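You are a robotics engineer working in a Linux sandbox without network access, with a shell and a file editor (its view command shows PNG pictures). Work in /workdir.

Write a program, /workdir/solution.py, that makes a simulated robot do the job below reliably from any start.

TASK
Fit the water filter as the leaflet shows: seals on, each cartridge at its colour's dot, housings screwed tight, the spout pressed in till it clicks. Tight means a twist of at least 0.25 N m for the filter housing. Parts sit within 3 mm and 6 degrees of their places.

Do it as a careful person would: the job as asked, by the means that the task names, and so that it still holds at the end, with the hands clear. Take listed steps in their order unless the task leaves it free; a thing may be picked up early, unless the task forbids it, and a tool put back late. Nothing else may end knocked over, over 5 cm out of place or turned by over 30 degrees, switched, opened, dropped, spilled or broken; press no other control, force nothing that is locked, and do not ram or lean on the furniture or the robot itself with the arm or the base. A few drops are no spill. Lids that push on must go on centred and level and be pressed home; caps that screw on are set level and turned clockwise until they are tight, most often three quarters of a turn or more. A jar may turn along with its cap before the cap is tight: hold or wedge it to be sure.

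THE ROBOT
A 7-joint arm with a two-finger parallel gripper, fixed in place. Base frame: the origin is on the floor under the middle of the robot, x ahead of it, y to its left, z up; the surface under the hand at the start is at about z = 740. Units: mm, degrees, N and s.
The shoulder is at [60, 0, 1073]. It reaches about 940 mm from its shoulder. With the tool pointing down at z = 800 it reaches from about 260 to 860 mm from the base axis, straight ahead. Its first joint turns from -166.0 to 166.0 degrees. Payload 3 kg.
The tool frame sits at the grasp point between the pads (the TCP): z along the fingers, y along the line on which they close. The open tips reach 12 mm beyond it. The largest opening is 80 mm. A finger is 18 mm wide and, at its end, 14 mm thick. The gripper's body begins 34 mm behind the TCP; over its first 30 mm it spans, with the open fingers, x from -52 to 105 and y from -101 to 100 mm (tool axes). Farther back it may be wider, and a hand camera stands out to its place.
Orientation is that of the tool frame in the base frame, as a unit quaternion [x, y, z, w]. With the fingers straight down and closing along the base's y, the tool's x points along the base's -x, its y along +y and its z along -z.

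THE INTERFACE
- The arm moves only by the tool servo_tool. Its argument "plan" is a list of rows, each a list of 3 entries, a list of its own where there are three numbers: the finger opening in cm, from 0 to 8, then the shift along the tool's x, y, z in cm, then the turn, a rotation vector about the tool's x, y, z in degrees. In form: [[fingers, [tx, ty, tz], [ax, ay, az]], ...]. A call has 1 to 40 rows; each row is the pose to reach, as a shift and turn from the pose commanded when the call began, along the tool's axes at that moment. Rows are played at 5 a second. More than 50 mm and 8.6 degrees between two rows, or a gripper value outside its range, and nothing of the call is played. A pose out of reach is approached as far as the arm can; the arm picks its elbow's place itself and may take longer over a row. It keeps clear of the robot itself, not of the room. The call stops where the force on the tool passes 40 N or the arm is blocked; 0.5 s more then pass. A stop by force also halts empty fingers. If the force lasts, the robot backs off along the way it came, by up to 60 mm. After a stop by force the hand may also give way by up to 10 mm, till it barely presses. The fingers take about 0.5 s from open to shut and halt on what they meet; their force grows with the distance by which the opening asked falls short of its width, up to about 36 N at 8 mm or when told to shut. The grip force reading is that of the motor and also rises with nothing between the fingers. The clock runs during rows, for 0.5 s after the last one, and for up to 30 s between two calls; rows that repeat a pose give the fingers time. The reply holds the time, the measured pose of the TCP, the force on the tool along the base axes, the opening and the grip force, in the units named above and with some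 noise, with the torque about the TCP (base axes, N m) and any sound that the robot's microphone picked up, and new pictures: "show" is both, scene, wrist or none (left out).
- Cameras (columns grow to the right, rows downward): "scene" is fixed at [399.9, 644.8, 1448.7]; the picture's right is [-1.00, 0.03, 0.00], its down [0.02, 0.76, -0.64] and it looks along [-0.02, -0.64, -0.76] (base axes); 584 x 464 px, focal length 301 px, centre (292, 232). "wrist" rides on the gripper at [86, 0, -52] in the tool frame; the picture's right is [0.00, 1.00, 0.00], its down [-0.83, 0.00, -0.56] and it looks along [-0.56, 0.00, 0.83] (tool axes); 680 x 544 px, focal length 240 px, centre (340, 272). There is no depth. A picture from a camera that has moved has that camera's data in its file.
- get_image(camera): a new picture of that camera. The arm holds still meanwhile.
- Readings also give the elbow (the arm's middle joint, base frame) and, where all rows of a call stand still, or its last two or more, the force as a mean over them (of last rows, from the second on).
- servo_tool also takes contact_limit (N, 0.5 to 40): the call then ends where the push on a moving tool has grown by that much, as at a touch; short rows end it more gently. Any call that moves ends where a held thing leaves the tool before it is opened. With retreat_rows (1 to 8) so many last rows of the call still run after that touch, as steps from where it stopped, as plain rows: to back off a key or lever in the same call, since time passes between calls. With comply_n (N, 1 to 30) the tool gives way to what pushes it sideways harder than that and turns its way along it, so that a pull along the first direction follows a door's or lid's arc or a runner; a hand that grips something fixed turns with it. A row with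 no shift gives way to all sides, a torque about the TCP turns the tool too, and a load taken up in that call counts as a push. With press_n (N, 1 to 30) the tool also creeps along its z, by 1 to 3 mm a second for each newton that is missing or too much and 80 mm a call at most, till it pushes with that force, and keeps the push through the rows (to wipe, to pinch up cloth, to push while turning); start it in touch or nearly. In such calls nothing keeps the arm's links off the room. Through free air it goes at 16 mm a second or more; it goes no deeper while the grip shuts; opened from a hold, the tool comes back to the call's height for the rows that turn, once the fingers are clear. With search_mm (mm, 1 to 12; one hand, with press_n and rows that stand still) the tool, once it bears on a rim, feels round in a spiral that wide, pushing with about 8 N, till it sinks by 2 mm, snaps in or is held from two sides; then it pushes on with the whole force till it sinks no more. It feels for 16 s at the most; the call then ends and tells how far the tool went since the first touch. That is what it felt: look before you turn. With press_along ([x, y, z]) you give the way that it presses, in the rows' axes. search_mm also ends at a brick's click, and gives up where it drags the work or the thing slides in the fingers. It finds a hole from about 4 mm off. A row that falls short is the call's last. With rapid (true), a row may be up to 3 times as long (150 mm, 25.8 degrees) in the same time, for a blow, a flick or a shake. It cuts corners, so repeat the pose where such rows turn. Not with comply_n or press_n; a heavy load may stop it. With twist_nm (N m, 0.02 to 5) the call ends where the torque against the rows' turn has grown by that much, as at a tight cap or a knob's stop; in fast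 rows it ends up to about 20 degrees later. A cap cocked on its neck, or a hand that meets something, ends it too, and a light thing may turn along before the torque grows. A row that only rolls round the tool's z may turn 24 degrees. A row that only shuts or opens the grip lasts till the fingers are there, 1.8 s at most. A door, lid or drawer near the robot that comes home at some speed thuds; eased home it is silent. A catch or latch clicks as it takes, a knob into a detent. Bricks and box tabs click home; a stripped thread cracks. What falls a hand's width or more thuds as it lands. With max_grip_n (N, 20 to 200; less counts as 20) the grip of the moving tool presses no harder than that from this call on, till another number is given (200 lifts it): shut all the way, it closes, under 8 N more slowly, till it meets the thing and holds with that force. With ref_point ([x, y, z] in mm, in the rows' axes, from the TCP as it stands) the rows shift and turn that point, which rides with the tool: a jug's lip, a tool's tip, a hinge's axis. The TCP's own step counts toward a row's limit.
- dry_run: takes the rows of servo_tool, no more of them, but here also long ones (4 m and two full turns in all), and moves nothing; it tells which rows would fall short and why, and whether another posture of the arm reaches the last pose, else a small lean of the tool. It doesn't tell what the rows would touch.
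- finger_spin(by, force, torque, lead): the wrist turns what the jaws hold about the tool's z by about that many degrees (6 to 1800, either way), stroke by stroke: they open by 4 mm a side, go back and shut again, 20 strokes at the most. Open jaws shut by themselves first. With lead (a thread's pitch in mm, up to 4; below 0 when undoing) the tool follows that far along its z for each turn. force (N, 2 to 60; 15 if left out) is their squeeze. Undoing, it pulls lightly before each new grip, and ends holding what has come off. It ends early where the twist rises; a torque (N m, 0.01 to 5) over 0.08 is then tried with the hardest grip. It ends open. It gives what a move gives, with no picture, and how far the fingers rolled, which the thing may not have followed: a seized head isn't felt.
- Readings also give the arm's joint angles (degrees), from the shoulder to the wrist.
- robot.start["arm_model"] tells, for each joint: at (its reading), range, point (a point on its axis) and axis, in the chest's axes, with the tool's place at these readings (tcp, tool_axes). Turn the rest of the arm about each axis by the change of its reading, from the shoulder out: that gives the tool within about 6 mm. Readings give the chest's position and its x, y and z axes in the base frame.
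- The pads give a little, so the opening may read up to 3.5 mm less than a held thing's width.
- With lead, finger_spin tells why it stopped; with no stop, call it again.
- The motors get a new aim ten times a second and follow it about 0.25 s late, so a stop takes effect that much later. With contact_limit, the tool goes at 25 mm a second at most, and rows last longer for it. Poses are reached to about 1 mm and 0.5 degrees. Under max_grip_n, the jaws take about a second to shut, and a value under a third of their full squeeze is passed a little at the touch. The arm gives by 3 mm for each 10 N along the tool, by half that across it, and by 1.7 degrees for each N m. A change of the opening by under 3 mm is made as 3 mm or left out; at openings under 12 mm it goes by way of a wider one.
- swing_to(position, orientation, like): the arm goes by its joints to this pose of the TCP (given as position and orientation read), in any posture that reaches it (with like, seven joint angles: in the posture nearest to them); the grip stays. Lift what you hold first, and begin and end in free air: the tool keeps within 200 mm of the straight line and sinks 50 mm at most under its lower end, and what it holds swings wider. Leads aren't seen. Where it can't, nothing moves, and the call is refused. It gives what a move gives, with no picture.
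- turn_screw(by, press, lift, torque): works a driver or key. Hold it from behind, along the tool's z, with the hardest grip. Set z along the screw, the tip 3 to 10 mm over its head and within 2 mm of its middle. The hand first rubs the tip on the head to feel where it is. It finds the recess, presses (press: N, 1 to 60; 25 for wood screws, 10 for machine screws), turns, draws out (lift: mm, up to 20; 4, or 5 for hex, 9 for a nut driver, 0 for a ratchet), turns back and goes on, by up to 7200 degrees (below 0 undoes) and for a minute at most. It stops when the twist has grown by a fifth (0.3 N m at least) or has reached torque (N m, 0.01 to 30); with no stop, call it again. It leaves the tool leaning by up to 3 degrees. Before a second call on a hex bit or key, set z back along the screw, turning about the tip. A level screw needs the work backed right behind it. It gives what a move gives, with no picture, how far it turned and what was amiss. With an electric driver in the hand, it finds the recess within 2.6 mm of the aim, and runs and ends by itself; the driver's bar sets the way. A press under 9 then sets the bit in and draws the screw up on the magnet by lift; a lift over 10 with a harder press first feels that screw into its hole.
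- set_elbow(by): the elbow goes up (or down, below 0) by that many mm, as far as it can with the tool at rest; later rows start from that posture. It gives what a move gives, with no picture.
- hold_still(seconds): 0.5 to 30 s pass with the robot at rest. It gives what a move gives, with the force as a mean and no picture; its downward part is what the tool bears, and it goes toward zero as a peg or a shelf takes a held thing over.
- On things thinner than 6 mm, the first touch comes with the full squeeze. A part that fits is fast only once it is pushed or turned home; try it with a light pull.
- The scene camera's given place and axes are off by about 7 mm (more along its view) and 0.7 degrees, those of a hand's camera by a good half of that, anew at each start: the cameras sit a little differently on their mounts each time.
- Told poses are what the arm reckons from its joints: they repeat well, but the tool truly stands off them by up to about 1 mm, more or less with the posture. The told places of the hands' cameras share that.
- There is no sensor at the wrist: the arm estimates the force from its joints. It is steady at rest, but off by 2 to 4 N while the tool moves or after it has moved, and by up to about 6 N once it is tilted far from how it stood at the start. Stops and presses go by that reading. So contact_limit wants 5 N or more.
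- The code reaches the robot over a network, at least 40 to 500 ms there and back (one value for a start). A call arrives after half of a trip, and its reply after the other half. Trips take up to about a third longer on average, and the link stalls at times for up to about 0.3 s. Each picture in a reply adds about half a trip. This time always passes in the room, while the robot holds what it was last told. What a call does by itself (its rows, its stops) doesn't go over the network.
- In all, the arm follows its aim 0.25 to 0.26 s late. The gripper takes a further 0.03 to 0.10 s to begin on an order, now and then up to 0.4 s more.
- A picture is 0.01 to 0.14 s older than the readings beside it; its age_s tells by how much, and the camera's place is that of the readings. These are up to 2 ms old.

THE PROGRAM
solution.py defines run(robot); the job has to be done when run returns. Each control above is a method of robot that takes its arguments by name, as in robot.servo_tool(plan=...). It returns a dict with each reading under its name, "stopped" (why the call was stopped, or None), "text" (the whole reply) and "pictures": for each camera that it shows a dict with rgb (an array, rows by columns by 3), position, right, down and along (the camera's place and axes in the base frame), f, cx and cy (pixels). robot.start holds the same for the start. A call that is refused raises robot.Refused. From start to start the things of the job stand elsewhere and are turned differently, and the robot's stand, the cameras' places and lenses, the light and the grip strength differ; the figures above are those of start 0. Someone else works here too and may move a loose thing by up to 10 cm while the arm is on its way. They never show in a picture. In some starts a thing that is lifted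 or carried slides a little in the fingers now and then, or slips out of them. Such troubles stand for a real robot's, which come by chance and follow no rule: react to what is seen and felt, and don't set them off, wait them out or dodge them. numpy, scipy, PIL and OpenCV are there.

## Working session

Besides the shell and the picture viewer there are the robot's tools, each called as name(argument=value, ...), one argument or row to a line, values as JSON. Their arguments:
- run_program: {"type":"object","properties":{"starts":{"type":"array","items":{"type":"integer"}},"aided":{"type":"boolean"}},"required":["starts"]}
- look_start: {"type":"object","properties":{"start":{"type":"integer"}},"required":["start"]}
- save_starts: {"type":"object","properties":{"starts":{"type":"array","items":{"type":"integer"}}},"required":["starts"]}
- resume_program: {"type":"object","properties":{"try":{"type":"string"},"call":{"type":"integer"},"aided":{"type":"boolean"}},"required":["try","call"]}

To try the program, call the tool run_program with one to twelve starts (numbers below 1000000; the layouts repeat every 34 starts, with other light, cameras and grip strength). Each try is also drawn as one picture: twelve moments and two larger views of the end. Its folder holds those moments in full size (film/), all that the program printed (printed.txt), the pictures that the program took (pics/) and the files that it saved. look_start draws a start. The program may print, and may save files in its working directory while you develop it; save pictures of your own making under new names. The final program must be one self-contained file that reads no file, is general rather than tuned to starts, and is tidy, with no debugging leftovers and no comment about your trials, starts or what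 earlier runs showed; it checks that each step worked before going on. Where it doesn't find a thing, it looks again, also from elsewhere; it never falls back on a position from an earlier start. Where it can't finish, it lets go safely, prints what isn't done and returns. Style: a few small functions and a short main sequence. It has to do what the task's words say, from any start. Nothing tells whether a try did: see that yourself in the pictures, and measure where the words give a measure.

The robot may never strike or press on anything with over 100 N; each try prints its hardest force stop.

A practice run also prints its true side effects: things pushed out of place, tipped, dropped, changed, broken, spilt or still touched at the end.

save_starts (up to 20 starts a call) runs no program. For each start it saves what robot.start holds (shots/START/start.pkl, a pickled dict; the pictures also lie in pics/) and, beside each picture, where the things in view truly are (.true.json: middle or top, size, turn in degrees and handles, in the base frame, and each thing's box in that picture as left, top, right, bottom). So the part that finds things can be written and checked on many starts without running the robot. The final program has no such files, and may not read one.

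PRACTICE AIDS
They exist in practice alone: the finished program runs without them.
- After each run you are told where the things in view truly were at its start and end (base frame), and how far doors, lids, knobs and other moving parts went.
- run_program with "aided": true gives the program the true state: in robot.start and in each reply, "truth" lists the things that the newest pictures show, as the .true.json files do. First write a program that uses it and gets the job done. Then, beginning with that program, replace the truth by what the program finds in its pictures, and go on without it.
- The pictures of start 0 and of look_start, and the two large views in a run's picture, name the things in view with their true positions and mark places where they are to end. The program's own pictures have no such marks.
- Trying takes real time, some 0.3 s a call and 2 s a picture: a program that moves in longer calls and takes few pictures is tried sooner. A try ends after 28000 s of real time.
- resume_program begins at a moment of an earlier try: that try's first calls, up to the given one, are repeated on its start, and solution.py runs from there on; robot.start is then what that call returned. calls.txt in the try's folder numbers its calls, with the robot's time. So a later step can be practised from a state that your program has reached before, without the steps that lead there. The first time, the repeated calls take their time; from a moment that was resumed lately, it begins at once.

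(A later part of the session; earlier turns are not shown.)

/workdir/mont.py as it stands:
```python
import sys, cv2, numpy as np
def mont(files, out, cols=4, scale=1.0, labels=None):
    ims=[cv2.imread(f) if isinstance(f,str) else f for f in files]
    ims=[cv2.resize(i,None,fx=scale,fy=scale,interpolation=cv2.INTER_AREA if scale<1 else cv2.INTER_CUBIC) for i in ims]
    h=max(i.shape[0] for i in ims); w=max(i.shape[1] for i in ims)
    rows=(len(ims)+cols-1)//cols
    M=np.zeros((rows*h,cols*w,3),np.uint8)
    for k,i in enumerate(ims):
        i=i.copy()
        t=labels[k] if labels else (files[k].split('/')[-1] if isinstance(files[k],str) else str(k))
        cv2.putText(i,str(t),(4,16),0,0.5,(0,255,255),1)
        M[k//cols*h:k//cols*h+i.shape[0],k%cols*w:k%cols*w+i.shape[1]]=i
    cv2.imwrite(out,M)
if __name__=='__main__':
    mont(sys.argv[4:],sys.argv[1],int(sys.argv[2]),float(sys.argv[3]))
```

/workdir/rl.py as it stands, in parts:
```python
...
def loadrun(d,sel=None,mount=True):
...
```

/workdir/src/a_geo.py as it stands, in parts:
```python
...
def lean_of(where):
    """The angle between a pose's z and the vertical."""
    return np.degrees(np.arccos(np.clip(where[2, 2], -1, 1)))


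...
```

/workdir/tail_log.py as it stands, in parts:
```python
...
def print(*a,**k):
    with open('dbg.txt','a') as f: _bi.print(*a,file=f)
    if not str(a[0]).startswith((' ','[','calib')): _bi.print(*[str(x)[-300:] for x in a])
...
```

```bash
cd /workdir; cat src/g_act.py
```

```text
# ---------------------------------------------------------------- handling

def close_on(arm, kind, tool):
    """Goes in to a pose and shuts the fingers there."""
    arm.opening = kind.opening
    arm.move(backed(tool, 45), contact_limit=12)
    arm.settle(backed(tool, 45))
    if not arm.feel(tool):
        arm.settle(tool)
    if distance(arm.tool, tool) > 4:
        raise Trouble(f"the hand met something on its way to the {kind.name}")
    for squeeze in sorted({20, kind.squeeze}):
        arm.jaws(0, max_grip_n=squeeze)
    if not kind.widths[0] < arm.width < kind.widths[1]:
        raise Trouble(f"the grip on the {kind.name} reads {arm.width} mm")


def look_closely(bench, part, grip):
    """Brings the open hand over a part. Gives the part's exact pose, and whether it was seen there."""
    arm, above = bench.arm, backed(part.pose @ grip, BACK)
    arm.opening = 80
    if part.kind is SPOUT and is_upright(part.pose):
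        stands = [stand for stand in bench.of(STAND) if distance(part.pose, stand.pose) < 40]
        found = look_into(arm, stands[0] if stands else bench.head)
        arm.hover(above)
        return found
    arm.hover(above)
    where, support = locate([arm.look()], part.kind, part.pose, any_edge=.3)
    print('   support', round(support, 2))  # DEV
    return where, support > (.4 if part.kind is SPOUT else .5)


def take(bench, part, grip):
    """Picks a part up, unless a close look shows that it lies otherwise. Tells whether it did."""
    arm, kind, expected = bench.arm, part.kind, part.pose
    where, seen = look_closely(bench, part, grip)
    print('   take', kind.name, where[:3, 3], 'moved', where[:3, 3] - part.pose[:3, 3], TRUTH(arm, kind, where))  # DEV
    if not seen:
        raise Trouble(f"the {kind.name} is not where it was")
    part.pose = where
    if distance(where @ grip, expected @ grip) > 12 or where[:3, 2] @ expected[:3, 2] < .95:
        return False
    bench.misses.append(where @ grip)
    close_on(arm, kind, where @ grip)
    bench.misses.pop()
    bench.loose.remove(part)
    missed = inv(arm.tool) @ where @ grip
    centred = nudge(missed[:3, 3] * (kind is not SEAL, 0, 1), turn_of(missed) * (0, 1, 0))
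    bench.held, bench.origin = Thing(kind, centred @ inv(grip)), where
    if kind in CANS:
        arm.move(*drawing_in(bench))
    arm.move(raised(arm.tool, kind.rise if bench.is_over_head(where[:3, 3]) else LIFT))
    return True


def carry(bench, goal):
    """Takes the held part to a pose of the tool, directly or from the robot's side: the way it could fall least far."""
    def exposure(way):
        rows = through([arm.tool, *way, goal], 15, 90)
        return sum(distance(a, b) * (a[2, 3] - floor + 20) for a, b in pairwise(rows))

    arm, floor = bench.arm, min(bench.arm.tool[2, 3], goal[2, 3]) - 1
    before = nudge(arm.shoulder - arm.polar(arm.bearing(goal), 120, 0)) @ goal
    ways = list(filter(None, (low_way(bench, stops, floor) for stops in ([goal], [before, goal]))))
    if not ways:
        raise Trouble("there is no free way for the part")
    print('   carry', [(round(exposure(way) / 1000), ' '.join('%d' % (row[2, 3] - TABLE) for row in way[::3])) for way in ways])  # DEV
    arm.move(*min(ways, key=exposure), goal)


def measure_held(arm, held):
    """Looks at how a cartridge or a housing sits in the fingers. A slide counts only if it suits clearly better."""
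    def attempt(play, *reaches, pivot=0):
        def slid(numbers):
            return nudge(numbers[:3], numbers[3:] + (0, pivot, 0)) @ held.pose

        numbers, support = fit(views, held.kind, lambda x, view: inv(view.camera) @ view.tool @ slid(x),
                               np.array([play, .7, play, .7, play, 1]), (*reaches, 4, 2, 1.5), any_edge=.3)
        return support, slid(numbers)

    views = [arm.look()]
    near = attempt(1)
    far = max([attempt(6, 12, 7), attempt(6, 30, 30, 20, 12, 7), *(attempt(4, 7, pivot=by) for by in (-18, -9, 9, 18))],
              key=lambda found: found[0])
    if max(near[0], far[0]) < .45:
        raise Trouble(f"the {held.kind.name} has slid far in the fingers")
    old = held.pose  # DEV
    held.pose = (far if far[0] > max(.55, near[0] + .1) else near)[1]
    print('   held', (held.pose - old)[:3, 3], turn_of(held.pose @ inv(old)), round(near[0], 2), round(far[0], 2), TRUTH(arm, held.kind, arm.tool @ held.pose))  # DEV


def lower(bench, goal):
    """Carries the held part over a pose and sets it down there. If it bears on a rim, it is tried a little aside."""
    arm, held, kind = bench.arm, bench.held, bench.held.kind
    rise, slack = (kind.rise, kind.slack) if bench.is_over_head(goal[:3, 3]) else (LIFT, 12)
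    carry(bench, raised(goal, rise) @ inv(held.pose))
    for along, across in ((0, 0), (2, 0), (-2, 0), (0, 2), (0, -2), (4, 0), (-4, 0), (0, 4), (0, -4)):
        if kind in CANS:
            measure_held(arm, held)
        if kind is SPOUT: arm.look()  # DEV
        tool = goal @ inv(held.pose)
        tool[:3, 3] += apply(pose(spin=bearing(tool[:3, 1])), (across, along, 0))
        arm.settle(raised(tool, rise))
        arm.feel(raised(tool, -4))
        short = (arm.tool - tool)[2, 3]
        print('   lowered', (arm.tool - tool)[:3, 3], arm.reply['force'], TRUTH(arm, kind, arm.tool @ held.pose))  # DEV
        if arm.width < kind.widths[0]:
            raise Trouble(f"the {kind.name} slipped out of the fingers")
        if short < slack:
            return
        arm.move(raised(arm.tool, rise - short))
    raise Trouble(f"the {kind.name} does not go down to its place")


def release(bench):
    arm = bench.arm
    arm.jaws(min(80, max(arm.width, 10) + 16))
    bench.held = None
    arm.move(backed(arm.tool, BACK))


def push_clear(bench, parts):
    """Pushes one of the parts that lie hemmed in into the open. Tells whether there was a way to."""
    fallen = [part for part in parts if part.kind is not SEAL and not is_upright(part.pose)]
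    arm, ways = bench.arm, [way for part in fallen for way in pushes(bench, part)]
    if ways:
        _, first, last = min(ways, key=lambda way: way[0])
        print('   push', _, first[:3, 3], last[:3, 3], lean_of(first))  # DEV
        arm.opening = 0
        arm.hover(backed(first, BACK))
        arm.move(first, last, contact_limit=12)
        arm.move(backed(between(last, first, 10)[0], BACK))
        bench.look_over()
    return bool(ways)


def bring(bench, kind, seats=()):
    """Sets a part of a kind down at one of the seats, after what other moves that takes. The fingers stay shut.

    Without seats, it stands all parts of the kind upright.
    """
    for _ in range(12):
        parts = [part for part in bench.of(kind) if seats or not is_upright(part.pose)]
        if not parts and seats:
            raise Trouble(f"no {kind.name} was found")
        if not parts:
            return
        parts.sort(key=lambda part: lean_of(part.pose) + (inv(bench.head.pose) @ part.pose)[0, 3] / 10)
        move = first_move(bench, moves(bench, parts, seats))
        if not move and push_clear(bench, parts):
            continue
        move = move or first_move(bench, clearing_moves(bench, parts))
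        if not move:
            break
        part, grip, goal = move
        if not take(bench, part, grip):
            continue
        lower(bench, goal)
        if any(goal is seat for seat in seats):
            return
        release(bench)
        bench.loose.append(Thing(part.kind, goal))
        if part.kind not in CANS:
            bench.look_over()
    raise Trouble(f"there is no way to take the {kind.name}")


def let_go(bench):
    """Frees the hand and takes it up. What it still holds goes back to where it was, or is eased down on the spot."""
    arm = bench.arm
    arm.play([arm.tool] * 5)
    if bench.held and arm.width > bench.held.kind.widths[0]:
        try:
            arm.move(raised(arm.tool, 20))
            lower(bench, bench.origin)
        except Trouble:
            arm.feel(raised(arm.tool, TABLE + 12 - arm.tool[2, 3]))
    if arm.opening < 80:
        release(bench)
    arm.opening = 80
    arm.rise()


# ---------------------------------------------------------------- the steps

def over(arm, seat, height):
    """A handy pose for the tool, pointing down over a seat."""
    return downward(apply(seat, (0, 0, height)), arm.bearing(seat) + 45)


def inspect(bench, kind, seat):
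    """Looks at a seat. Gives the part's pose there, or None, and whether it is home."""
    def attempt(start, play, *reaches):
        return refine(views, kind, start, (play, play, 5, sway, sway, 0), reaches=(*reaches, 3, 2, 1.5), any_edge=.3)

    views, sway = [bench.arm.look()], 8 if kind is SEAL else 1
    near, far = attempt(seat, .7), attempt(seat, .7, 10, 6)
    where, support = far if far[1] > near[1] + .1 or near[1] <= .5 else near
    for side in range(0, 360, 45) if kind is SEAL else ():
        hung, better = attempt(seat @ pose(spin=side) @ pose((2, 0, 9), 0, 18), 2, 6)
        if better > max(.7, support + .1):
            where, support = hung, better
    print('   inspect', kind.name, (where - seat)[:3, 3], round(lean_of(where), 1), round(support, 2), TRUTH(bench.arm, kind, seat))  # DEV
    if support <= .5:
        return None, False
    return where, distance(where, seat) < 2.5 and lean_of(where) < 4.5 + sway / 2


def is_there(bench, kind, seat):
    """Whether a part has come to its seat before; that is looked into only after a mishap."""
    if not bench.mishap:
        return False
    bench.arm.hover(over(bench.arm, seat, 110))
    return inspect(bench, kind, seat)[0] is not None


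def draw_back(arm):
    """Takes the fingers off a seal before they open wide."""
    arm.move(raised(arm.tool, 25))
    arm.opening = 80
    arm.move(backed(arm.tool, 50))


def work_down(bench, seat, hung):
    """Centres a seal that hangs on its boss. Then a finger presses on its high side and slides off the boss."""
    arm, room = bench.arm, Room(bench.things(), 68, [bench.head, *bench.fitted, *bench.doubtful])
    ways = spun(over(arm, seat, 14))
    tool = min(ways, key=lambda way: effort(arm, room, way, 45)[0] + 200 * abs(way[:3, 0] @ hung[:3, 2]))
    arm.opening = 68
    arm.hover(raised(tool, 45))
    arm.settle(raised(tool, 45))
    arm.feel(raised(tool, -2))
    for opening in (55, 62):
        arm.jaws(opening)
    low = np.sign(tool[:3, 1] @ hung[:3, 2])
    slide = [raised(tool, 20) @ nudge((0, low * aside, 0)) for aside in np.clip(np.linspace(14, 3, 22), 7.5, 12)]
    arm.move(raised(tool, 20), slide[0])
    arm.press(10, slide)
    print('   pushed', (inv(tool) @ arm.tool)[:3, 3] * (1, low, -1), arm.reply['force'])  # DEV
    draw_back(arm)


def put_seal(bench, kind, seat):
    """Lets a seal drop round its boss, and works it down if it hangs."""
    arm = bench.arm
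    if not is_there(bench, kind, seat):
        bring(bench, kind, spun(raised(seat, 17)))
        arm.opening = 12
        arm.play([nudge((*(arm.tool - seat)[:2, 3] / 8, 1)) @ arm.tool] * 4)
        bench.held = None
        draw_back(arm)
    for _ in range(4):
        where, home = inspect(bench, kind, seat)
        if home or where is None:
            return home
        work_down(bench, seat, where)
    return inspect(bench, kind, seat)[1]


def put_cartridge(bench, kind, seat):
    """Sets a cartridge on its pin. The housings are stood up first, as fitted parts would leave no room for that."""
    if all(thing.kind is SEAL for thing in bench.fitted):
        bring(bench, HOUSING)
    if not is_there(bench, kind, seat):
        bring(bench, kind, spun(seat))
        release(bench)
    return inspect(bench, kind, seat)[1]


def put_housing(bench, kind, seat):
    """Sets a housing on its thread and screws it down till it is tight."""
    arm = bench.arm
    if not is_there(bench, kind, seat):
        bring(bench, kind, spun(raised(seat, 6)))
    if bench.held and lean_of(arm.tool) < 177:
        release(bench)
    if not bench.held:
        arm.hover(over(arm, seat, 95))
        close_on(arm, kind, over(arm, seat, 45))
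    bench.held = None
    tight = any("torque" in (arm.call("finger_spin", by=400, force=20, torque=.4, lead=3) or "") for _ in range(4))
    arm.opening = 72
    arm.move(backed(arm.tool, BACK))
    return tight and inspect(bench, kind, seat)[1]


def put_spout(bench, kind, seat):
    """Puts the spout in its socket, presses ever harder till it clicks, and looks whether it points the right way."""
    arm, forces = bench.arm, [15, 20, 25, 30]
    bring(bench, kind, [seat])
    while forces and not arm.heard("snap"):
        arm.press(forces.pop(0))
        print('   press', 30 - 5 * len(forces), arm.tool[:3, 3], arm.reply.get('heard'), arm.reply['force'], TRUTH(arm, kind, seat))  # DEV
    if not arm.heard("snap"):
        arm.play(between(arm.tool, raised(arm.tool, -8), .4))
    if not arm.heard("snap"):
        return False
    release(bench)
    where, seen = look_into(arm, bench.head)
    return seen and norm(turn_of(inv(seat) @ where)) < 5


def steps(bench):
    """The leaflet's steps, each a list of jobs: what does the job, the kind of part and its seat."""
    head = bench.head.pose
    pins = [head @ pin for pin in PINS]
    return [[(put_seal, SEAL, raised(pin, 32)) for pin in pins],
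            [(put_cartridge, CARTRIDGES[tint], raised(pin, 81)) for pin, tint in zip(pins, bench.dots)],
            [(put_housing, HOUSING, raised(pin, 85)) for pin in pins],
            [(put_spout, SPOUT, head @ SOCKET @ pose((0, 0, 30), -90))]]


def work_through(bench, jobs):
    """Does the jobs of a step. After a failure it looks over the table anew, and that job waits till last."""
    for attempt, shift in enumerate(ATTEMPTS):
        try:
            if attempt:
                let_go(bench)
                bench.look_over(shift)
            while jobs:
                put, kind, seat = jobs[0]
                print(f'[{len(_LOG)}]', kind.name)  # DEV
                bench.doubtful = [thing for thing in bench.doubtful if thing.pose is not seat]
                if not put(bench, kind, seat):
                    raise Trouble(f"the {kind.name} is not home")
                bench.fitted.append(Thing(kind, seat))
                jobs.pop(0)
            return
        except Trouble as trouble:
            print(f"A try failed: {trouble}")
            bench.arm.look()  # DEV
            bench.mishap = True
            bench.doubtful.append(Thing(*jobs[0][1:]))
            jobs.append(jobs.pop(0))
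    raise Trouble("too many tries failed")


def survey(arm):
    """What is on the table, looked for anew if the head is not made out."""
    for _ in range(2):
        with suppress(Trouble):
            return Bench(arm)
    return Bench(arm)


def run(robot):
    arm, bench, left = Arm(robot), None, ["seals", "cartridges", "housings", "spout"]
    try:
        bench = survey(arm)
        _STATE.update(head=bench.head.pose, mount=arm.mount)  # DEV
        for jobs in steps(bench):
            work_through(bench, jobs)
            left.pop(0)
    except Trouble as trouble:
        print(f"Not done: {', '.join(left)} ({trouble})")
    if bench:
        with suppress(Trouble):
            let_go(bench)
```

```bash
cd /workdir; cat src/f_plan.py
```

```text
# ---------------------------------------------------------------- planning

def gap(points, boxes):
    """The least distance from points to boxes."""
    points = points[norm(points, axis=1) < 260]
    beyond = np.maximum(abs(points[:, None] - boxes.mean(1)) - (boxes[:, 1] - boxes[:, 0]) / 2, 0)
    return norm(beyond, axis=2).min(initial=50)


class Room:
    """Tells how far the hand, and what it holds, keep from the things on the table."""

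    def __init__(self, things, opening, touched=(), spare=0):
        """The fingers may come near the touched things, and with their tips by spare nearer to any other."""
        self.boxes = hand_boxes(opening)
        self.tips, self.corners = (np.vstack([block(*box, 1000) for box in part]) for part in np.split(self.boxes, [4]))
        self.boxes[:4] -= (0, 0, spare)
        self.all = np.vstack([thing.points() for thing in things])
        self.untouched = np.vstack([thing.points() for thing in things if thing not in touched])

    def __call__(self, tool, held=None):
        if apply(tool, self.tips)[:, 2].min() < TABLE - 1:
            return 0
        gaps = [gap(apply(inv(tool), self.untouched), self.boxes[:4]), gap(apply(inv(tool), self.all), self.boxes[4:]),
                apply(tool, self.corners)[:, 2].min() - TABLE]
        if held:
            own = Thing(held.kind, np.eye(4)).points()
            gaps += [gap(apply(inv(tool @ held.pose), self.all), np.array([[own.min(0), own.max(0)]])),
                     apply(tool @ held.pose, own)[:, 2].min() - TABLE]
        return min(gaps)

    def admits(self, arm, joints):
        """Whether the arm can take a posture, with its forearm clear."""
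        return joints is not None and cdist(arm.forearm(joints), self.all).min() > 60


def is_handy(kind, where, grip):
    """Whether the tool points down well enough and, on a lying part, has its fingers side by side."""
    tool = where @ grip
    return lean_of(tool) > 123 and (kind is SEAL or is_upright(where) or abs(tool[2, 1]) < .1)


def effort(arm, room, tool, rise):
    """How awkward it is to work at a pose, and the wrist's roll there; infinite where it can't be done."""
    look = backed(tool, BACK)
    clear = min(map(room, (tool, backed(tool, 25), backed(tool, 50), look, raised(look, 60), raised(tool, rise / 2))))
    joints = arm.posture(tool) if clear > 3 else None
    stops = tool, look, raised(tool, rise)
    if joints is None or not all(room.admits(arm, arm.posture(stop, joints)) for stop in stops):
        return np.inf, 0
    strains = 16 - clear, 58 - joints[3], abs(joints[4]) - 40, 10 - joints[5], abs(joints[6] + 45) - 142
    return np.maximum(strains, 0) @ (4, 1.5, .5, 1, 6), joints[6]


def choose(bench, part, start, goals, grips):
    """The easiest grip on a part that lies at start, and goal for it; or None."""
    arm, kind, others = bench.arm, part.kind, bench.things(but=part)
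    spaced = [seal for seal in bench.of(SEAL) if distance(seal.pose, part.pose) > 75]
    touched = bench.of(REST) + spaced if kind is SEAL and bench.on_rest(part) else ()
    rooms = Room(others, kind.opening, touched, 4 * (kind is SEAL)), Room(others, kind.widths[1] + 12, [bench.head])
    known = {}

    def cost(end, tool):
        key = end, (tool.round(1) + 0).tobytes()
        if key not in known:
            known[key] = effort(arm, rooms[end], tool, kind.rise)
        return known[key]

    def misses(tool):
        return sum(distance(tool, miss) < 15 and abs(np.diag(inv(miss) @ tool)).min() > .94 for miss in bench.misses)

    pairs = [(360 - lean_of(start @ grip) - lean_of(goal @ grip), grip, goal)
             for grip in grips if is_handy(kind, start, grip) for goal in goals if is_handy(kind, goal, grip)]
    best, chosen = np.inf, None
    for tilts, grip, goal in sorted(pairs, key=lambda pair: pair[0]):
        first, roll = cost(0, start @ grip) if tilts / 2 < best else (np.inf, 0)
        if tilts / 2 + first < best:
            second, last_roll = cost(1, goal @ grip)
            rolling = abs(last_roll - roll) / 20 + abs(last_roll + 45) / 40
            total = tilts / 2 + first + second + rolling + 60 * misses(start @ grip)
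            if total < best:
                best, chosen = total, (grip, goal)
    if chosen: print('   choose', kind.name[:3], round(best), ' '.join('%d/%d/%d' % (180 - lean_of(t), abs(np.degrees(np.arcsin(t[2, 1]))) + .5, round(bearing(t[:3, 1]) - 90 - arm.bearing(t)) % 360) for t in (start @ chosen[0], chosen[1] @ chosen[0])))  # DEV
    return chosen


def free_spots(bench, part, count=3):
    """Clear places on the table, handy for the arm and near the part, as poses."""
    arm = bench.arm
    spots = np.array([arm.polar(arm.bearing(part.pose) + aside, radius, TABLE)
                      for aside in range(-70, 71, 3) for radius in range(420, 701, 20)])
    clear = cKDTree(np.vstack([thing.points()[:, :2] for thing in bench.things(but=part)])).query(spots[:, :2])[0]
    merit = np.minimum(np.minimum(clear, bench.inset(spots)), 130) - norm(spots - part.pose[:3, 3], axis=1) / 12
    merit -= abs(norm((spots - arm.shoulder)[:, :2], axis=1) - 540) / 8
    found = []
    for _ in range(count):
        found.append(spots[merit.argmax()])
        merit[norm(spots - found[-1], axis=1) < 70] = -np.inf
    return [nudge(spot) for spot in found]


def standing(bench, part):
    """Poses in which a part would stand upright, in its stand or on a free spot."""
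    spots = [stand.pose for stand in bench.of(STAND)] if part.kind is SPOUT else free_spots(bench, part)
    return [goal for spot in spots for goal in spun(spot @ part.kind.stances[0])]


def can_be_stood(bench, part, ways):
    """Those of the ways to lie from which a part can be stood up."""
    return [way for way in ways if choose(bench, part, way, standing(bench, part), part.kind.grips)]


def lying(bench, part):
    """Poses on free spots in which a cartridge or a housing would lie handily."""
    return can_be_stood(bench, part, [spot @ pose(spin=bench.arm.bearing(spot) + side) @ part.kind.stances[1]
                                      for spot in free_spots(bench, part) for side in (-70, 70)])


def pinches(part, skews=(0,), rolls=(0,)):
    """Grips from above on a seal or the spout that lies anyhow; a tilted hand takes it with the pads' lower corners."""
    found, tilts, depths = [], (0, -20, 20, -35, 35), (1.5, 6) if part.kind is SEAL else (4, 8)
    for hold, flip, skew, tilt, roll, depth in product(part.kind.holds, (0, 180), skews, tilts, rolls, depths):
        spot = part.pose @ hold
        inward = (part.pose - spot)[:3, 3] * (1, 1, 0) * (part.kind is SEAL) * abs(skew) / 200
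        tool = downward(spot[:3, 3] + inward, bearing(spot[:3, 0]) + flip + skew, tilt) @ nudge(turn=(roll, 0, 0))
        corner = np.array([9 * np.sign(-tool[2, 0] * abs(tilt)), 0, 12])
        tool = tool @ nudge(-corner * (.6, 0, 1))
        if abs(spot[2, 0]) < (.5 if part.kind is SEAL else .75):
            found.append(inv(part.pose) @ raised(tool, spot[2, 3] - depth - apply(tool, corner)[2]))
    return found


def tipping(bench, part):
    """Poses just above free spots from which a seal or the spout, let go, sinks flat and lies handily."""
    attitude, sides = nudge(-part.pose[:3, 3]) @ part.pose, (-70, 70)
    if part.kind is SEAL:
        level = np.cross(attitude[:3, 2], (0, 0, np.copysign(1, attitude[2, 2])))
        attitude, sides = nudge(turn=level * max(0, 25 - abs(lean_of(attitude) - 90))) @ attitude, range(0, 360, 45)
    points = Thing(part.kind, attitude).points()
    hung = nudge((*-points.mean(0)[:2], 5 - points[:, 2].min())) @ attitude
    ways = [spot @ pose(spin=bench.arm.bearing(spot) + side - bearing(hung[:3, 2])) @ hung
            for spot in free_spots(bench, part) for side in sides]
    return ways if part.kind is SEAL else can_be_stood(bench, part, ways) or ways


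def moves(bench, parts, seats):
    """Parts with goals and grips, from the most wanted on: to a seat, else to a handier place."""
    yield from ((part, seats, part.kind.grips) for part in parts if lean_of(part.pose) < 25)
    yield from ((part, standing(bench, part), part.kind.grips) for part in parts if part.kind is not SEAL)
    yield from ((part, lying(bench, part), part.kind.grips) for part in parts if part.kind in CANS)
    fallen = [part for part in parts if part.kind.holds and not bench.on_rest(part)]
    for slants in (), ((-22, 0, 22), (-12, 0, 12)):
        yield from ((part, tipping(bench, part), pinches(part, *slants)) for part in fallen)


def clearing_moves(bench, parts):
    """The same for taking a neighbour of the parts out of the way."""
    apart = {other: min(distance(other.pose, part.pose) for part in parts)
             for other in bench.loose if other.kind in CANS and other not in parts}
    return ((other, standing(bench, other), other.kind.grips)
            for other in sorted(apart, key=apart.get) if apart[other] < 170)


def first_move(bench, options):
    """The first of these parts that can be moved, with its grip and its goal; or None."""
    for part, goals, grips in options:
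        chosen = choose(bench, part, part.pose, goals, grips)
        if chosen:
            return part, *chosen


def drawing_in(bench):
    """Poses that bring a part in, low over the table, from the end of the reach, where a fall would lose it."""
    arm, room = bench.arm, Room(bench.things(), bench.arm.width)
    low = raised(arm.tool, 5)
    beyond = norm((low[:3, 3] - arm.shoulder)[:2]) - REACH
    for pull, aside in product((beyond + 40, beyond, beyond / 2), (0, 20, -20, 40, -40)) if beyond > 0 else ():
        rows = between(low, nudge(apply(pose(spin=arm.bearing(low) + aside), (-pull, 0, 0))) @ low, 15)
        if all(room(raised(row, 8), bench.held) > 10 and room.admits(arm, arm.posture(row)) for row in rows):
            return [low, *rows]
    return []


def sagging(arm, room, held, rows, floor):
    """The rows of a way, each let down toward a height as far as it and its neighbours stay well clear."""
    def is_free(row):
        return row[2, 3] > floor and room(row, held) > 24 and room.admits(arm, arm.posture(row))

    depths = [next(depth for depth in range(0, TABLE, 12) if not is_free(raised(row, -depth - 12))) for row in rows]
    return [raised(row, -depth) for row, depth in zip(rows, minimum_filter1d(depths, 5))]


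def low_way(bench, stops, floor):
    """Poses that take the held part from stop to stop, nowhere higher than it has to be; or None."""
    arm, room = bench.arm, Room(bench.things(), bench.arm.width)
    for height in range(TABLE, CLEAR + 100, 15):
        start, first, *others = (arm.aloft(stop, height) for stop in (arm.tool, *stops))
        arc = arm.arc(start, first)
        rows = [start] + through([*arc, *others], 15, 5) if arc else []
        if (rows and all(room(row, bench.held) > 12 for row in rows[1:])
                and all(room.admits(arm, joints) for joints in map(arm.posture, rows[::2]) if joints is not None)):
            return sagging(arm, room, bench.held, rows, floor)


def pokes(arm, part, direction):
    """Poses, the most upright first, in which the shut fingers reach down into a lying part."""
    leans = [(0, 0, 0)] + [tilt * pose(spin=direction + side)[:3, 0]
                           for tilt in (15, 30, 45) for side in range(0, 360, 45)]
    heights, shifts = {SPOUT: ([1.5], [0, -30, 30, -55]), HOUSING: ([8, 34], [0])}.get(part.kind, ([8], [0]))
    for lean, spin, height, shift in product(leans, range(0, 360, 45), heights, shifts):
        attitude = nudge(turn=lean) @ downward((0, 0, 0), direction + spin)
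        spot = part.points().mean(0) + shift * part.pose[:3, 2] - 12 * attitude[:3, 2]
        spot[2] = TABLE + height - apply(attitude, block((-9, -14, 12), (9, 14, 12), 30))[:, 2].min()
        if arm.posture(nudge(spot) @ attitude) is not None:
            yield nudge(spot) @ attitude


def pushes(bench, part):
    """Ways to push a lying part into the open with the shut fingers: how awkward, the first pose and the last."""
    points, before, after = part.points(), Room(bench.things(), 0), Room(bench.things(but=part), 0)
    crowd = cKDTree(after.all[:, :2])
    for direction in bearing(part.pose[:3, 2]) + np.arange(0, 360, 45 if part.kind is SPOUT else 90):
        way = pose(spin=direction)[:3, 0]
        space = [min(crowd.query(swept[:, :2])[0].min(), bench.inset(swept).min(), 50)
                 for swept in (points + way * gone for gone in (0, 20, 40, 60))]
        if space[-1] < space[0] + 8 or min(space) < space[0] - 2:
            continue
        for poke in pokes(bench.arm, part, direction):
            line = [nudge(-way * back) @ poke for back in range(-30, 100, 3)]
            gaps = [gap(apply(inv(tool), points), after.boxes) for tool in line]
            first = next((line[k] for k in range(np.argmin(gaps), len(line)) if gaps[k] > 6), poke)
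            last = nudge(way * 66) @ first
            if all(after(row) > 3 for row in between(first, last, 15)):
                cost = effort(bench.arm, before, first, 40)[0] + effort(bench.arm, after, last, 40)[0]
                if cost < np.inf:
                    yield cost + 1.5 * (180 - lean_of(first)) - 3 * space[-1], first, last
```

```bash
cd /workdir; sed -n '44,53p' runs/040_start285/dbg.txt | cut -c1-230; ls runs/040_start285/pics | wc -l; ls runs/040_start285/pics | sed -n '1,400p' | grep png | tr '\n' ' ' | cut -c1-1800; echo; sed -n '168,222p' runs/040_start285/calls.txt | cut -c1-200; cat rl.py; cat src/z_dev.py
```

```text
   take housing [715.07  -4.99 767.2 ] moved [-0.03  0.1   0.  ] 
   carry [(6, '61 64 68 71 63 78 82 86 89 93 97 100 104 108 112 115 119 123'), (36, '69 67 65 63 62 73 108 119 118 118 130 130 130 131 120 133 159 160 162 164 165 165 117')]
   held [1.52 0.52 1.53] [-0.21 -0.2   0.12] 0.63 0.63 
   #157 servo_tool [678.3 -48.3 830.2] 52.5 stopped in row 10: the force on the tool changed by as much as was asked; the commanded po 
   lowered [-0.2  -0.27 -0.54] [-2.2, 1.2, -1.3] 
   choose whi 75 44/0/162 44/0/72
   support 0.76
   take white cartridge [648.35 673.93 775.  ] moved [0.78 1.02 0.  ] 
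   carry [(10, '114 104 108 103 99 111 125 129 136 146'), (22, '114 114 105 110 119 120 126 123 126 150 150')]
   held [ 2.59 -0.01  2.2 ] [0.21 4.41 0.38] 0.71 0.92 
292
000_scene.png 000_wrist.png 002_wrist.png 005_wrist.png 007_wrist.png 010_wrist.png 013_wrist.png 015_wrist.png 018_wrist.png 021_wrist.png 023_wrist.png 026_wrist.png 029_wrist.png 031_wrist.png 034_wrist.png 038_wrist.png 042_wrist.png 066_wrist.png 071_wrist.png 094_wrist.png 099_wrist.png 117_wrist.png 122_wrist.png 138_wrist.png 147_wrist.png 164_wrist.png 176_wrist.png 187_wrist.png 196_wrist.png 211_wrist.png 218_wrist.png 223_wrist.png 229_wrist.png 236_wrist.png 242_wrist.png 248_wrist.png 256_wrist.png 257_wrist.png 262_wrist.png 265_wrist.png 267_wrist.png 269_wrist.png 271_wrist.png 273_wrist.png 277_wrist.png 280_wrist.png 283_wrist.png 286_wrist.png 289_wrist.png 292_wrist.png 296_wrist.png 299_wrist.png 302_wrist.png 306_wrist.png 323_wrist.png 329_wrist.png 335_wrist.png 341_wrist.png 348_wrist.png 354_wrist.png 360_wrist.png 366_wrist.png 372_wrist.png 379_wrist.png 390_wrist.png 396_wrist.png 398_wrist.png 400_wrist.png 402_wrist.png 404_wrist.png 406_wrist.png 410_wrist.png 413_wrist.png 416_wrist.png 419_wrist.png 422_wrist.png 425_wrist.png 429_wrist.png 432_wrist.png 435_wrist.png 439_wrist.png 451_wrist.png 461_wrist.png 471_wrist.png 478_wrist.png 480_wrist.png 482_wrist.png 484_wrist.png 486_wrist.png 488_wrist.png 491_wrist.png 494_wrist.png 498_wrist.png 501_wrist.png 504_wrist.png 507_wrist.png 510_wrist.png 514_wrist.png 517_wrist.png 521_wrist.png 535_wrist.png 543_wrist.png 547_wrist.png 551_wrist.png 564_wrist.png 572_wrist.png 576_wrist.png 580_wrist.png 589_wrist.png 595_wrist.png 597_wrist.png 599_wrist.png 602_wrist.png 604_wrist.png 606_wrist.png 609_wrist.png 612_wrist.png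 615_wrist.png 618_wrist.png 621_wrist.png 624_wrist.png 628_wrist.png 631_wrist.png 634_wrist.png 638_wrist.png 646_wrist.png 656_wrist.png 671_wrist.png 681_wris

168 374.8 s servo_tool
169 375.8 s servo_tool
170 376.9 s servo_tool
171 378.0 s servo_tool
172 379.6 s servo_tool
173 382.6 s servo_tool
174 383.6 s servo_tool
175 390.5 s servo_tool
176 393.3 s servo_tool
177 394.6 s servo_tool
178 395.9 s servo_tool
179 396.9 s servo_tool
180 397.9 s servo_tool
181 399.7 s servo_tool
182 400.8 s servo_tool
183 402.1 s servo_tool
184 403.4 s servo_tool
185 404.5 s servo_tool
186 406.4 s servo_tool
187 407.5 s servo_tool
188 408.8 s servo_tool
189 410.4 s servo_tool
190 411.4 s servo_tool
191 412.5 s servo_tool
192 415.8 s servo_tool
193 416.9 s servo_tool
194 418.1 s servo_tool
195 420.6 s servo_tool
196 422.5 s servo_tool
197 423.6 s servo_tool
198 425.5 s servo_tool
199 426.6 s servo_tool
200 427.8 s servo_tool
201 429.2 s servo_tool
202 430.2 s servo_tool
203 431.3 s servo_tool
204 433.1 s servo_tool
205 434.1 s servo_tool
206 435.4 s servo_tool
207 436.7 s servo_tool
208 437.7 s servo_tool
209 438.8 s servo_tool
210 440.5 s servo_tool
211 441.5 s servo_tool
212 442.8 s servo_tool
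213 444.1 s servo_tool
214 445.1 s servo_tool
215 446.1 s servo_tool
216 449.6 s servo_tool
217 451.2 s servo_tool
218 452.4 s servo_tool
219 453.7 s servo_tool
220 455.1 s servo_tool
221 457.2 s servo_tool
222 458.9 s servo_tool
"""dev: load a run's views"""
import glob,time,sys,pickle,json,os
exec(''.join(open(f).read() for f in sorted(glob.glob('/workdir/src/*.py'))))
import dev
from mont import mont
np.set_printoptions(precision=2,suppress=True,linewidth=170)
def toolof(e): return nudge(e['position'],Rotation.from_quat(e['orientation']).as_rotvec(degrees=True))
def loadrun(d,sel=None,mount=True):
    L=pickle.load(open(d+'/log.pkl','rb')); fs=[f for f in sorted(glob.glob(d+'/pics/*_wrist.png')) if not f.endswith('/000_wrist.png')]
    es=[(n+1,e) for n,e in enumerate(L['log']) if 'wrist' in e['pictures']]; V=[]
    fs=fs[len(fs)-len(es):]
    for k,((n,e),f) in enumerate(zip(es,fs)):
        if sel is not None and not sel(k,n,len(es)): continue
        p=dict(e['pictures']['wrist']); p['rgb']=cv2.imread(f)[:,:,::-1].copy()
        v=View(p,toolof(e),e['width'],np.eye(4)); v.truth=e.get('truth'); v.n=n; v.file=f
        if mount and 'mount' in L['state']: v.remount(L['state']['mount'])
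        V.append(v)
    return L,V
def draw(v,items,s=1,gain=1.3,box=None):
    x0,y0,x1,y1=box or (0,0,680,544)
    im=cv2.resize(np.clip(v.rgb[:,:,::-1]*gain*(.7+.3*v.free[...,None]),0,255).astype(np.uint8)[y0:y1,x0:x1],None,fx=s,fy=s,interpolation=cv2.INTER_CUBIC if s>1 else cv2.INTER_AREA)
    for shape,w in items:
        for P,t in shape.pieces:
            h=cv2.convexHull(((v.pixels(apply(inv(v.camera)@w,P))-(x0,y0))*s-.5).astype(np.float32))
            cv2.polylines(im,[np.round(h*16).astype(np.int32)],True,(0,0,255),1,cv2.LINE_AA,4)
    return im


def TRUTH(arm, kind, where):  # DEV
    c = apply(where, (28, 0, 71.3)) if kind is SPOUT else where[:3, 3]  # DEV
    ts = [t for t in arm.reply.get('truth') or [] if t['name'].endswith(kind.name)]  # DEV
    if not ts: return ''  # DEV
    t = min(ts, key=lambda t: norm(c - t['centre']))  # DEV
    return 'T%s tilt %s/%.0f' % ((t['centre'] - c).round(1), t['tilt'], lean_of(where)) + (' yaw %.1f' % ((t['yaw'] - 90 - bearing(where[:3, 0]) + 180) % 360 - 180) if kind is SPOUT else '')  # DEV
```

```bash
cd /workdir; export OMP_NUM_THREADS=1 OPENBLAS_NUM_THREADS=1; cat mont.py; cat > t100.py <<'E'
from rl import *
L,V=loadrun('runs/040_start285',lambda k,n,N: 160<n<345)
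for v in V: print(v.n, v.file[-14:], v.tool[:3,3].round(1), round(180-lean_of(v.tool)))
sel=[v for v in V if 165<v.n<222][:9]+[v for v in V if 275<v.n<300][:3]
ims=[]
for v in sel:
    im=cv2.resize(np.clip(v.rgb[:,:,::-1]*1.3,0,255).astype(np.uint8)[170:500,170:510],None,fx=1.1,fy=1.1)
    cv2.putText(im,str(v.n),(5,20),0,.7,(0,0,255),2); ims.append(im)
while len(ims)%4: ims.append(ims[0]*0)
cv2.imwrite('m.png',np.vstack([np.hstack(ims[k:k+4]) for k in range(0,len(ims),4)]))
E
timeout 550 python t100.py
```

```text
import sys, cv2, numpy as np
def mont(files, out, cols=4, scale=1.0, labels=None):
    ims=[cv2.imread(f) if isinstance(f,str) else f for f in files]
    ims=[cv2.resize(i,None,fx=scale,fy=scale,interpolation=cv2.INTER_AREA if scale<1 else cv2.INTER_CUBIC) for i in ims]
    h=max(i.shape[0] for i in ims); w=max(i.shape[1] for i in ims)
    rows=(len(ims)+cols-1)//cols
    M=np.zeros((rows*h,cols*w,3),np.uint8)
    for k,i in enumerate(ims):
        i=i.copy()
        t=labels[k] if labels else (files[k].split('/')[-1] if isinstance(files[k],str) else str(k))
        cv2.putText(i,str(t),(4,16),0,0.5,(0,255,255),1)
        M[k//cols*h:k//cols*h+i.shape[0],k%cols*w:k%cols*w+i.shape[1]]=i
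    cv2.imwrite(out,M)
if __name__=='__main__':
    mont(sys.argv[4:],sys.argv[1],int(sys.argv[2]),float(sys.argv[3]))
163 /196_wrist.png [601.6 645.  853.1] 45
177 /211_wrist.png [637.  374.  880.5] 45
183 /218_wrist.png [636.8 375.3 880.7] 41
188 /223_wrist.png [637.  374.9 878.8] 35
194 /229_wrist.png [635.5 377.6 878.5] 27
200 /236_wrist.png [635.3 375.4 880.3] 48
206 /242_wrist.png [638.4 376.5 880. ] 41
212 /248_wrist.png [637.9 372.3 879.6] 34
219 /256_wrist.png [629.6 415.5 913.9] 28
220 /257_wrist.png [629.6 415.5 913.9] 28
225 /262_wrist.png [ 465.4  570.9 1030.1] 18
227 /265_wrist.png [ 685.7  313.  1029.8] 18
229 /267_wrist.png [ 754.2  -90.1 1029.7] 18
231 /269_wrist.png [ 526.1  -60.5 1030.1] 0
233 /271_wrist.png [ 479.9  210.5 1030. ] 0
235 /273_wrist.png [ 358.4  363.1 1029.8] 0
238 /277_wrist.png [547.1 407.2 963.5] 18
241 /280_wrist.png [540.  256.9 964. ] 18
244 /283_wrist.png [533.  113.9 963.9] 18
247 /286_wrist.png [721.7 118.1 964.1] 18
250 /289_wrist.png [726.6 263.5 964.2] 18
253 /292_wrist.png [731.5 414.8 963.3] 18
256 /296_wrist.png [683.5 128.6 963.8] 18
259 /299_wrist.png [572.9 120.6 963.8] 18
262 /302_wrist.png [636.4 289.2 931.2] 0
266 /306_wrist.png [668.3 561.3 859. ] 38
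281 /323_wrist.png [636.3 289.4 881.7] 38
287 /329_wrist.png [636.  287.  882.2] 56
293 /335_wrist.png [636.2 289.5 883.6] 56
299 /341_wrist.png [637.8 289.5 883.2] 55
305 /348_wrist.png [635.1 290.2 880.6] 56
311 /354_wrist.png [636.9 287.1 882.4] 56
317 /360_wrist.png [634.7 290.4 883.2] 56
323 /366_wrist.png [636.8 287.5 881.5] 56
329 /372_wrist.png [636.7 291.  881.9] 55
335 /379_wrist.png [637.8 285.5 881.1] 56
```

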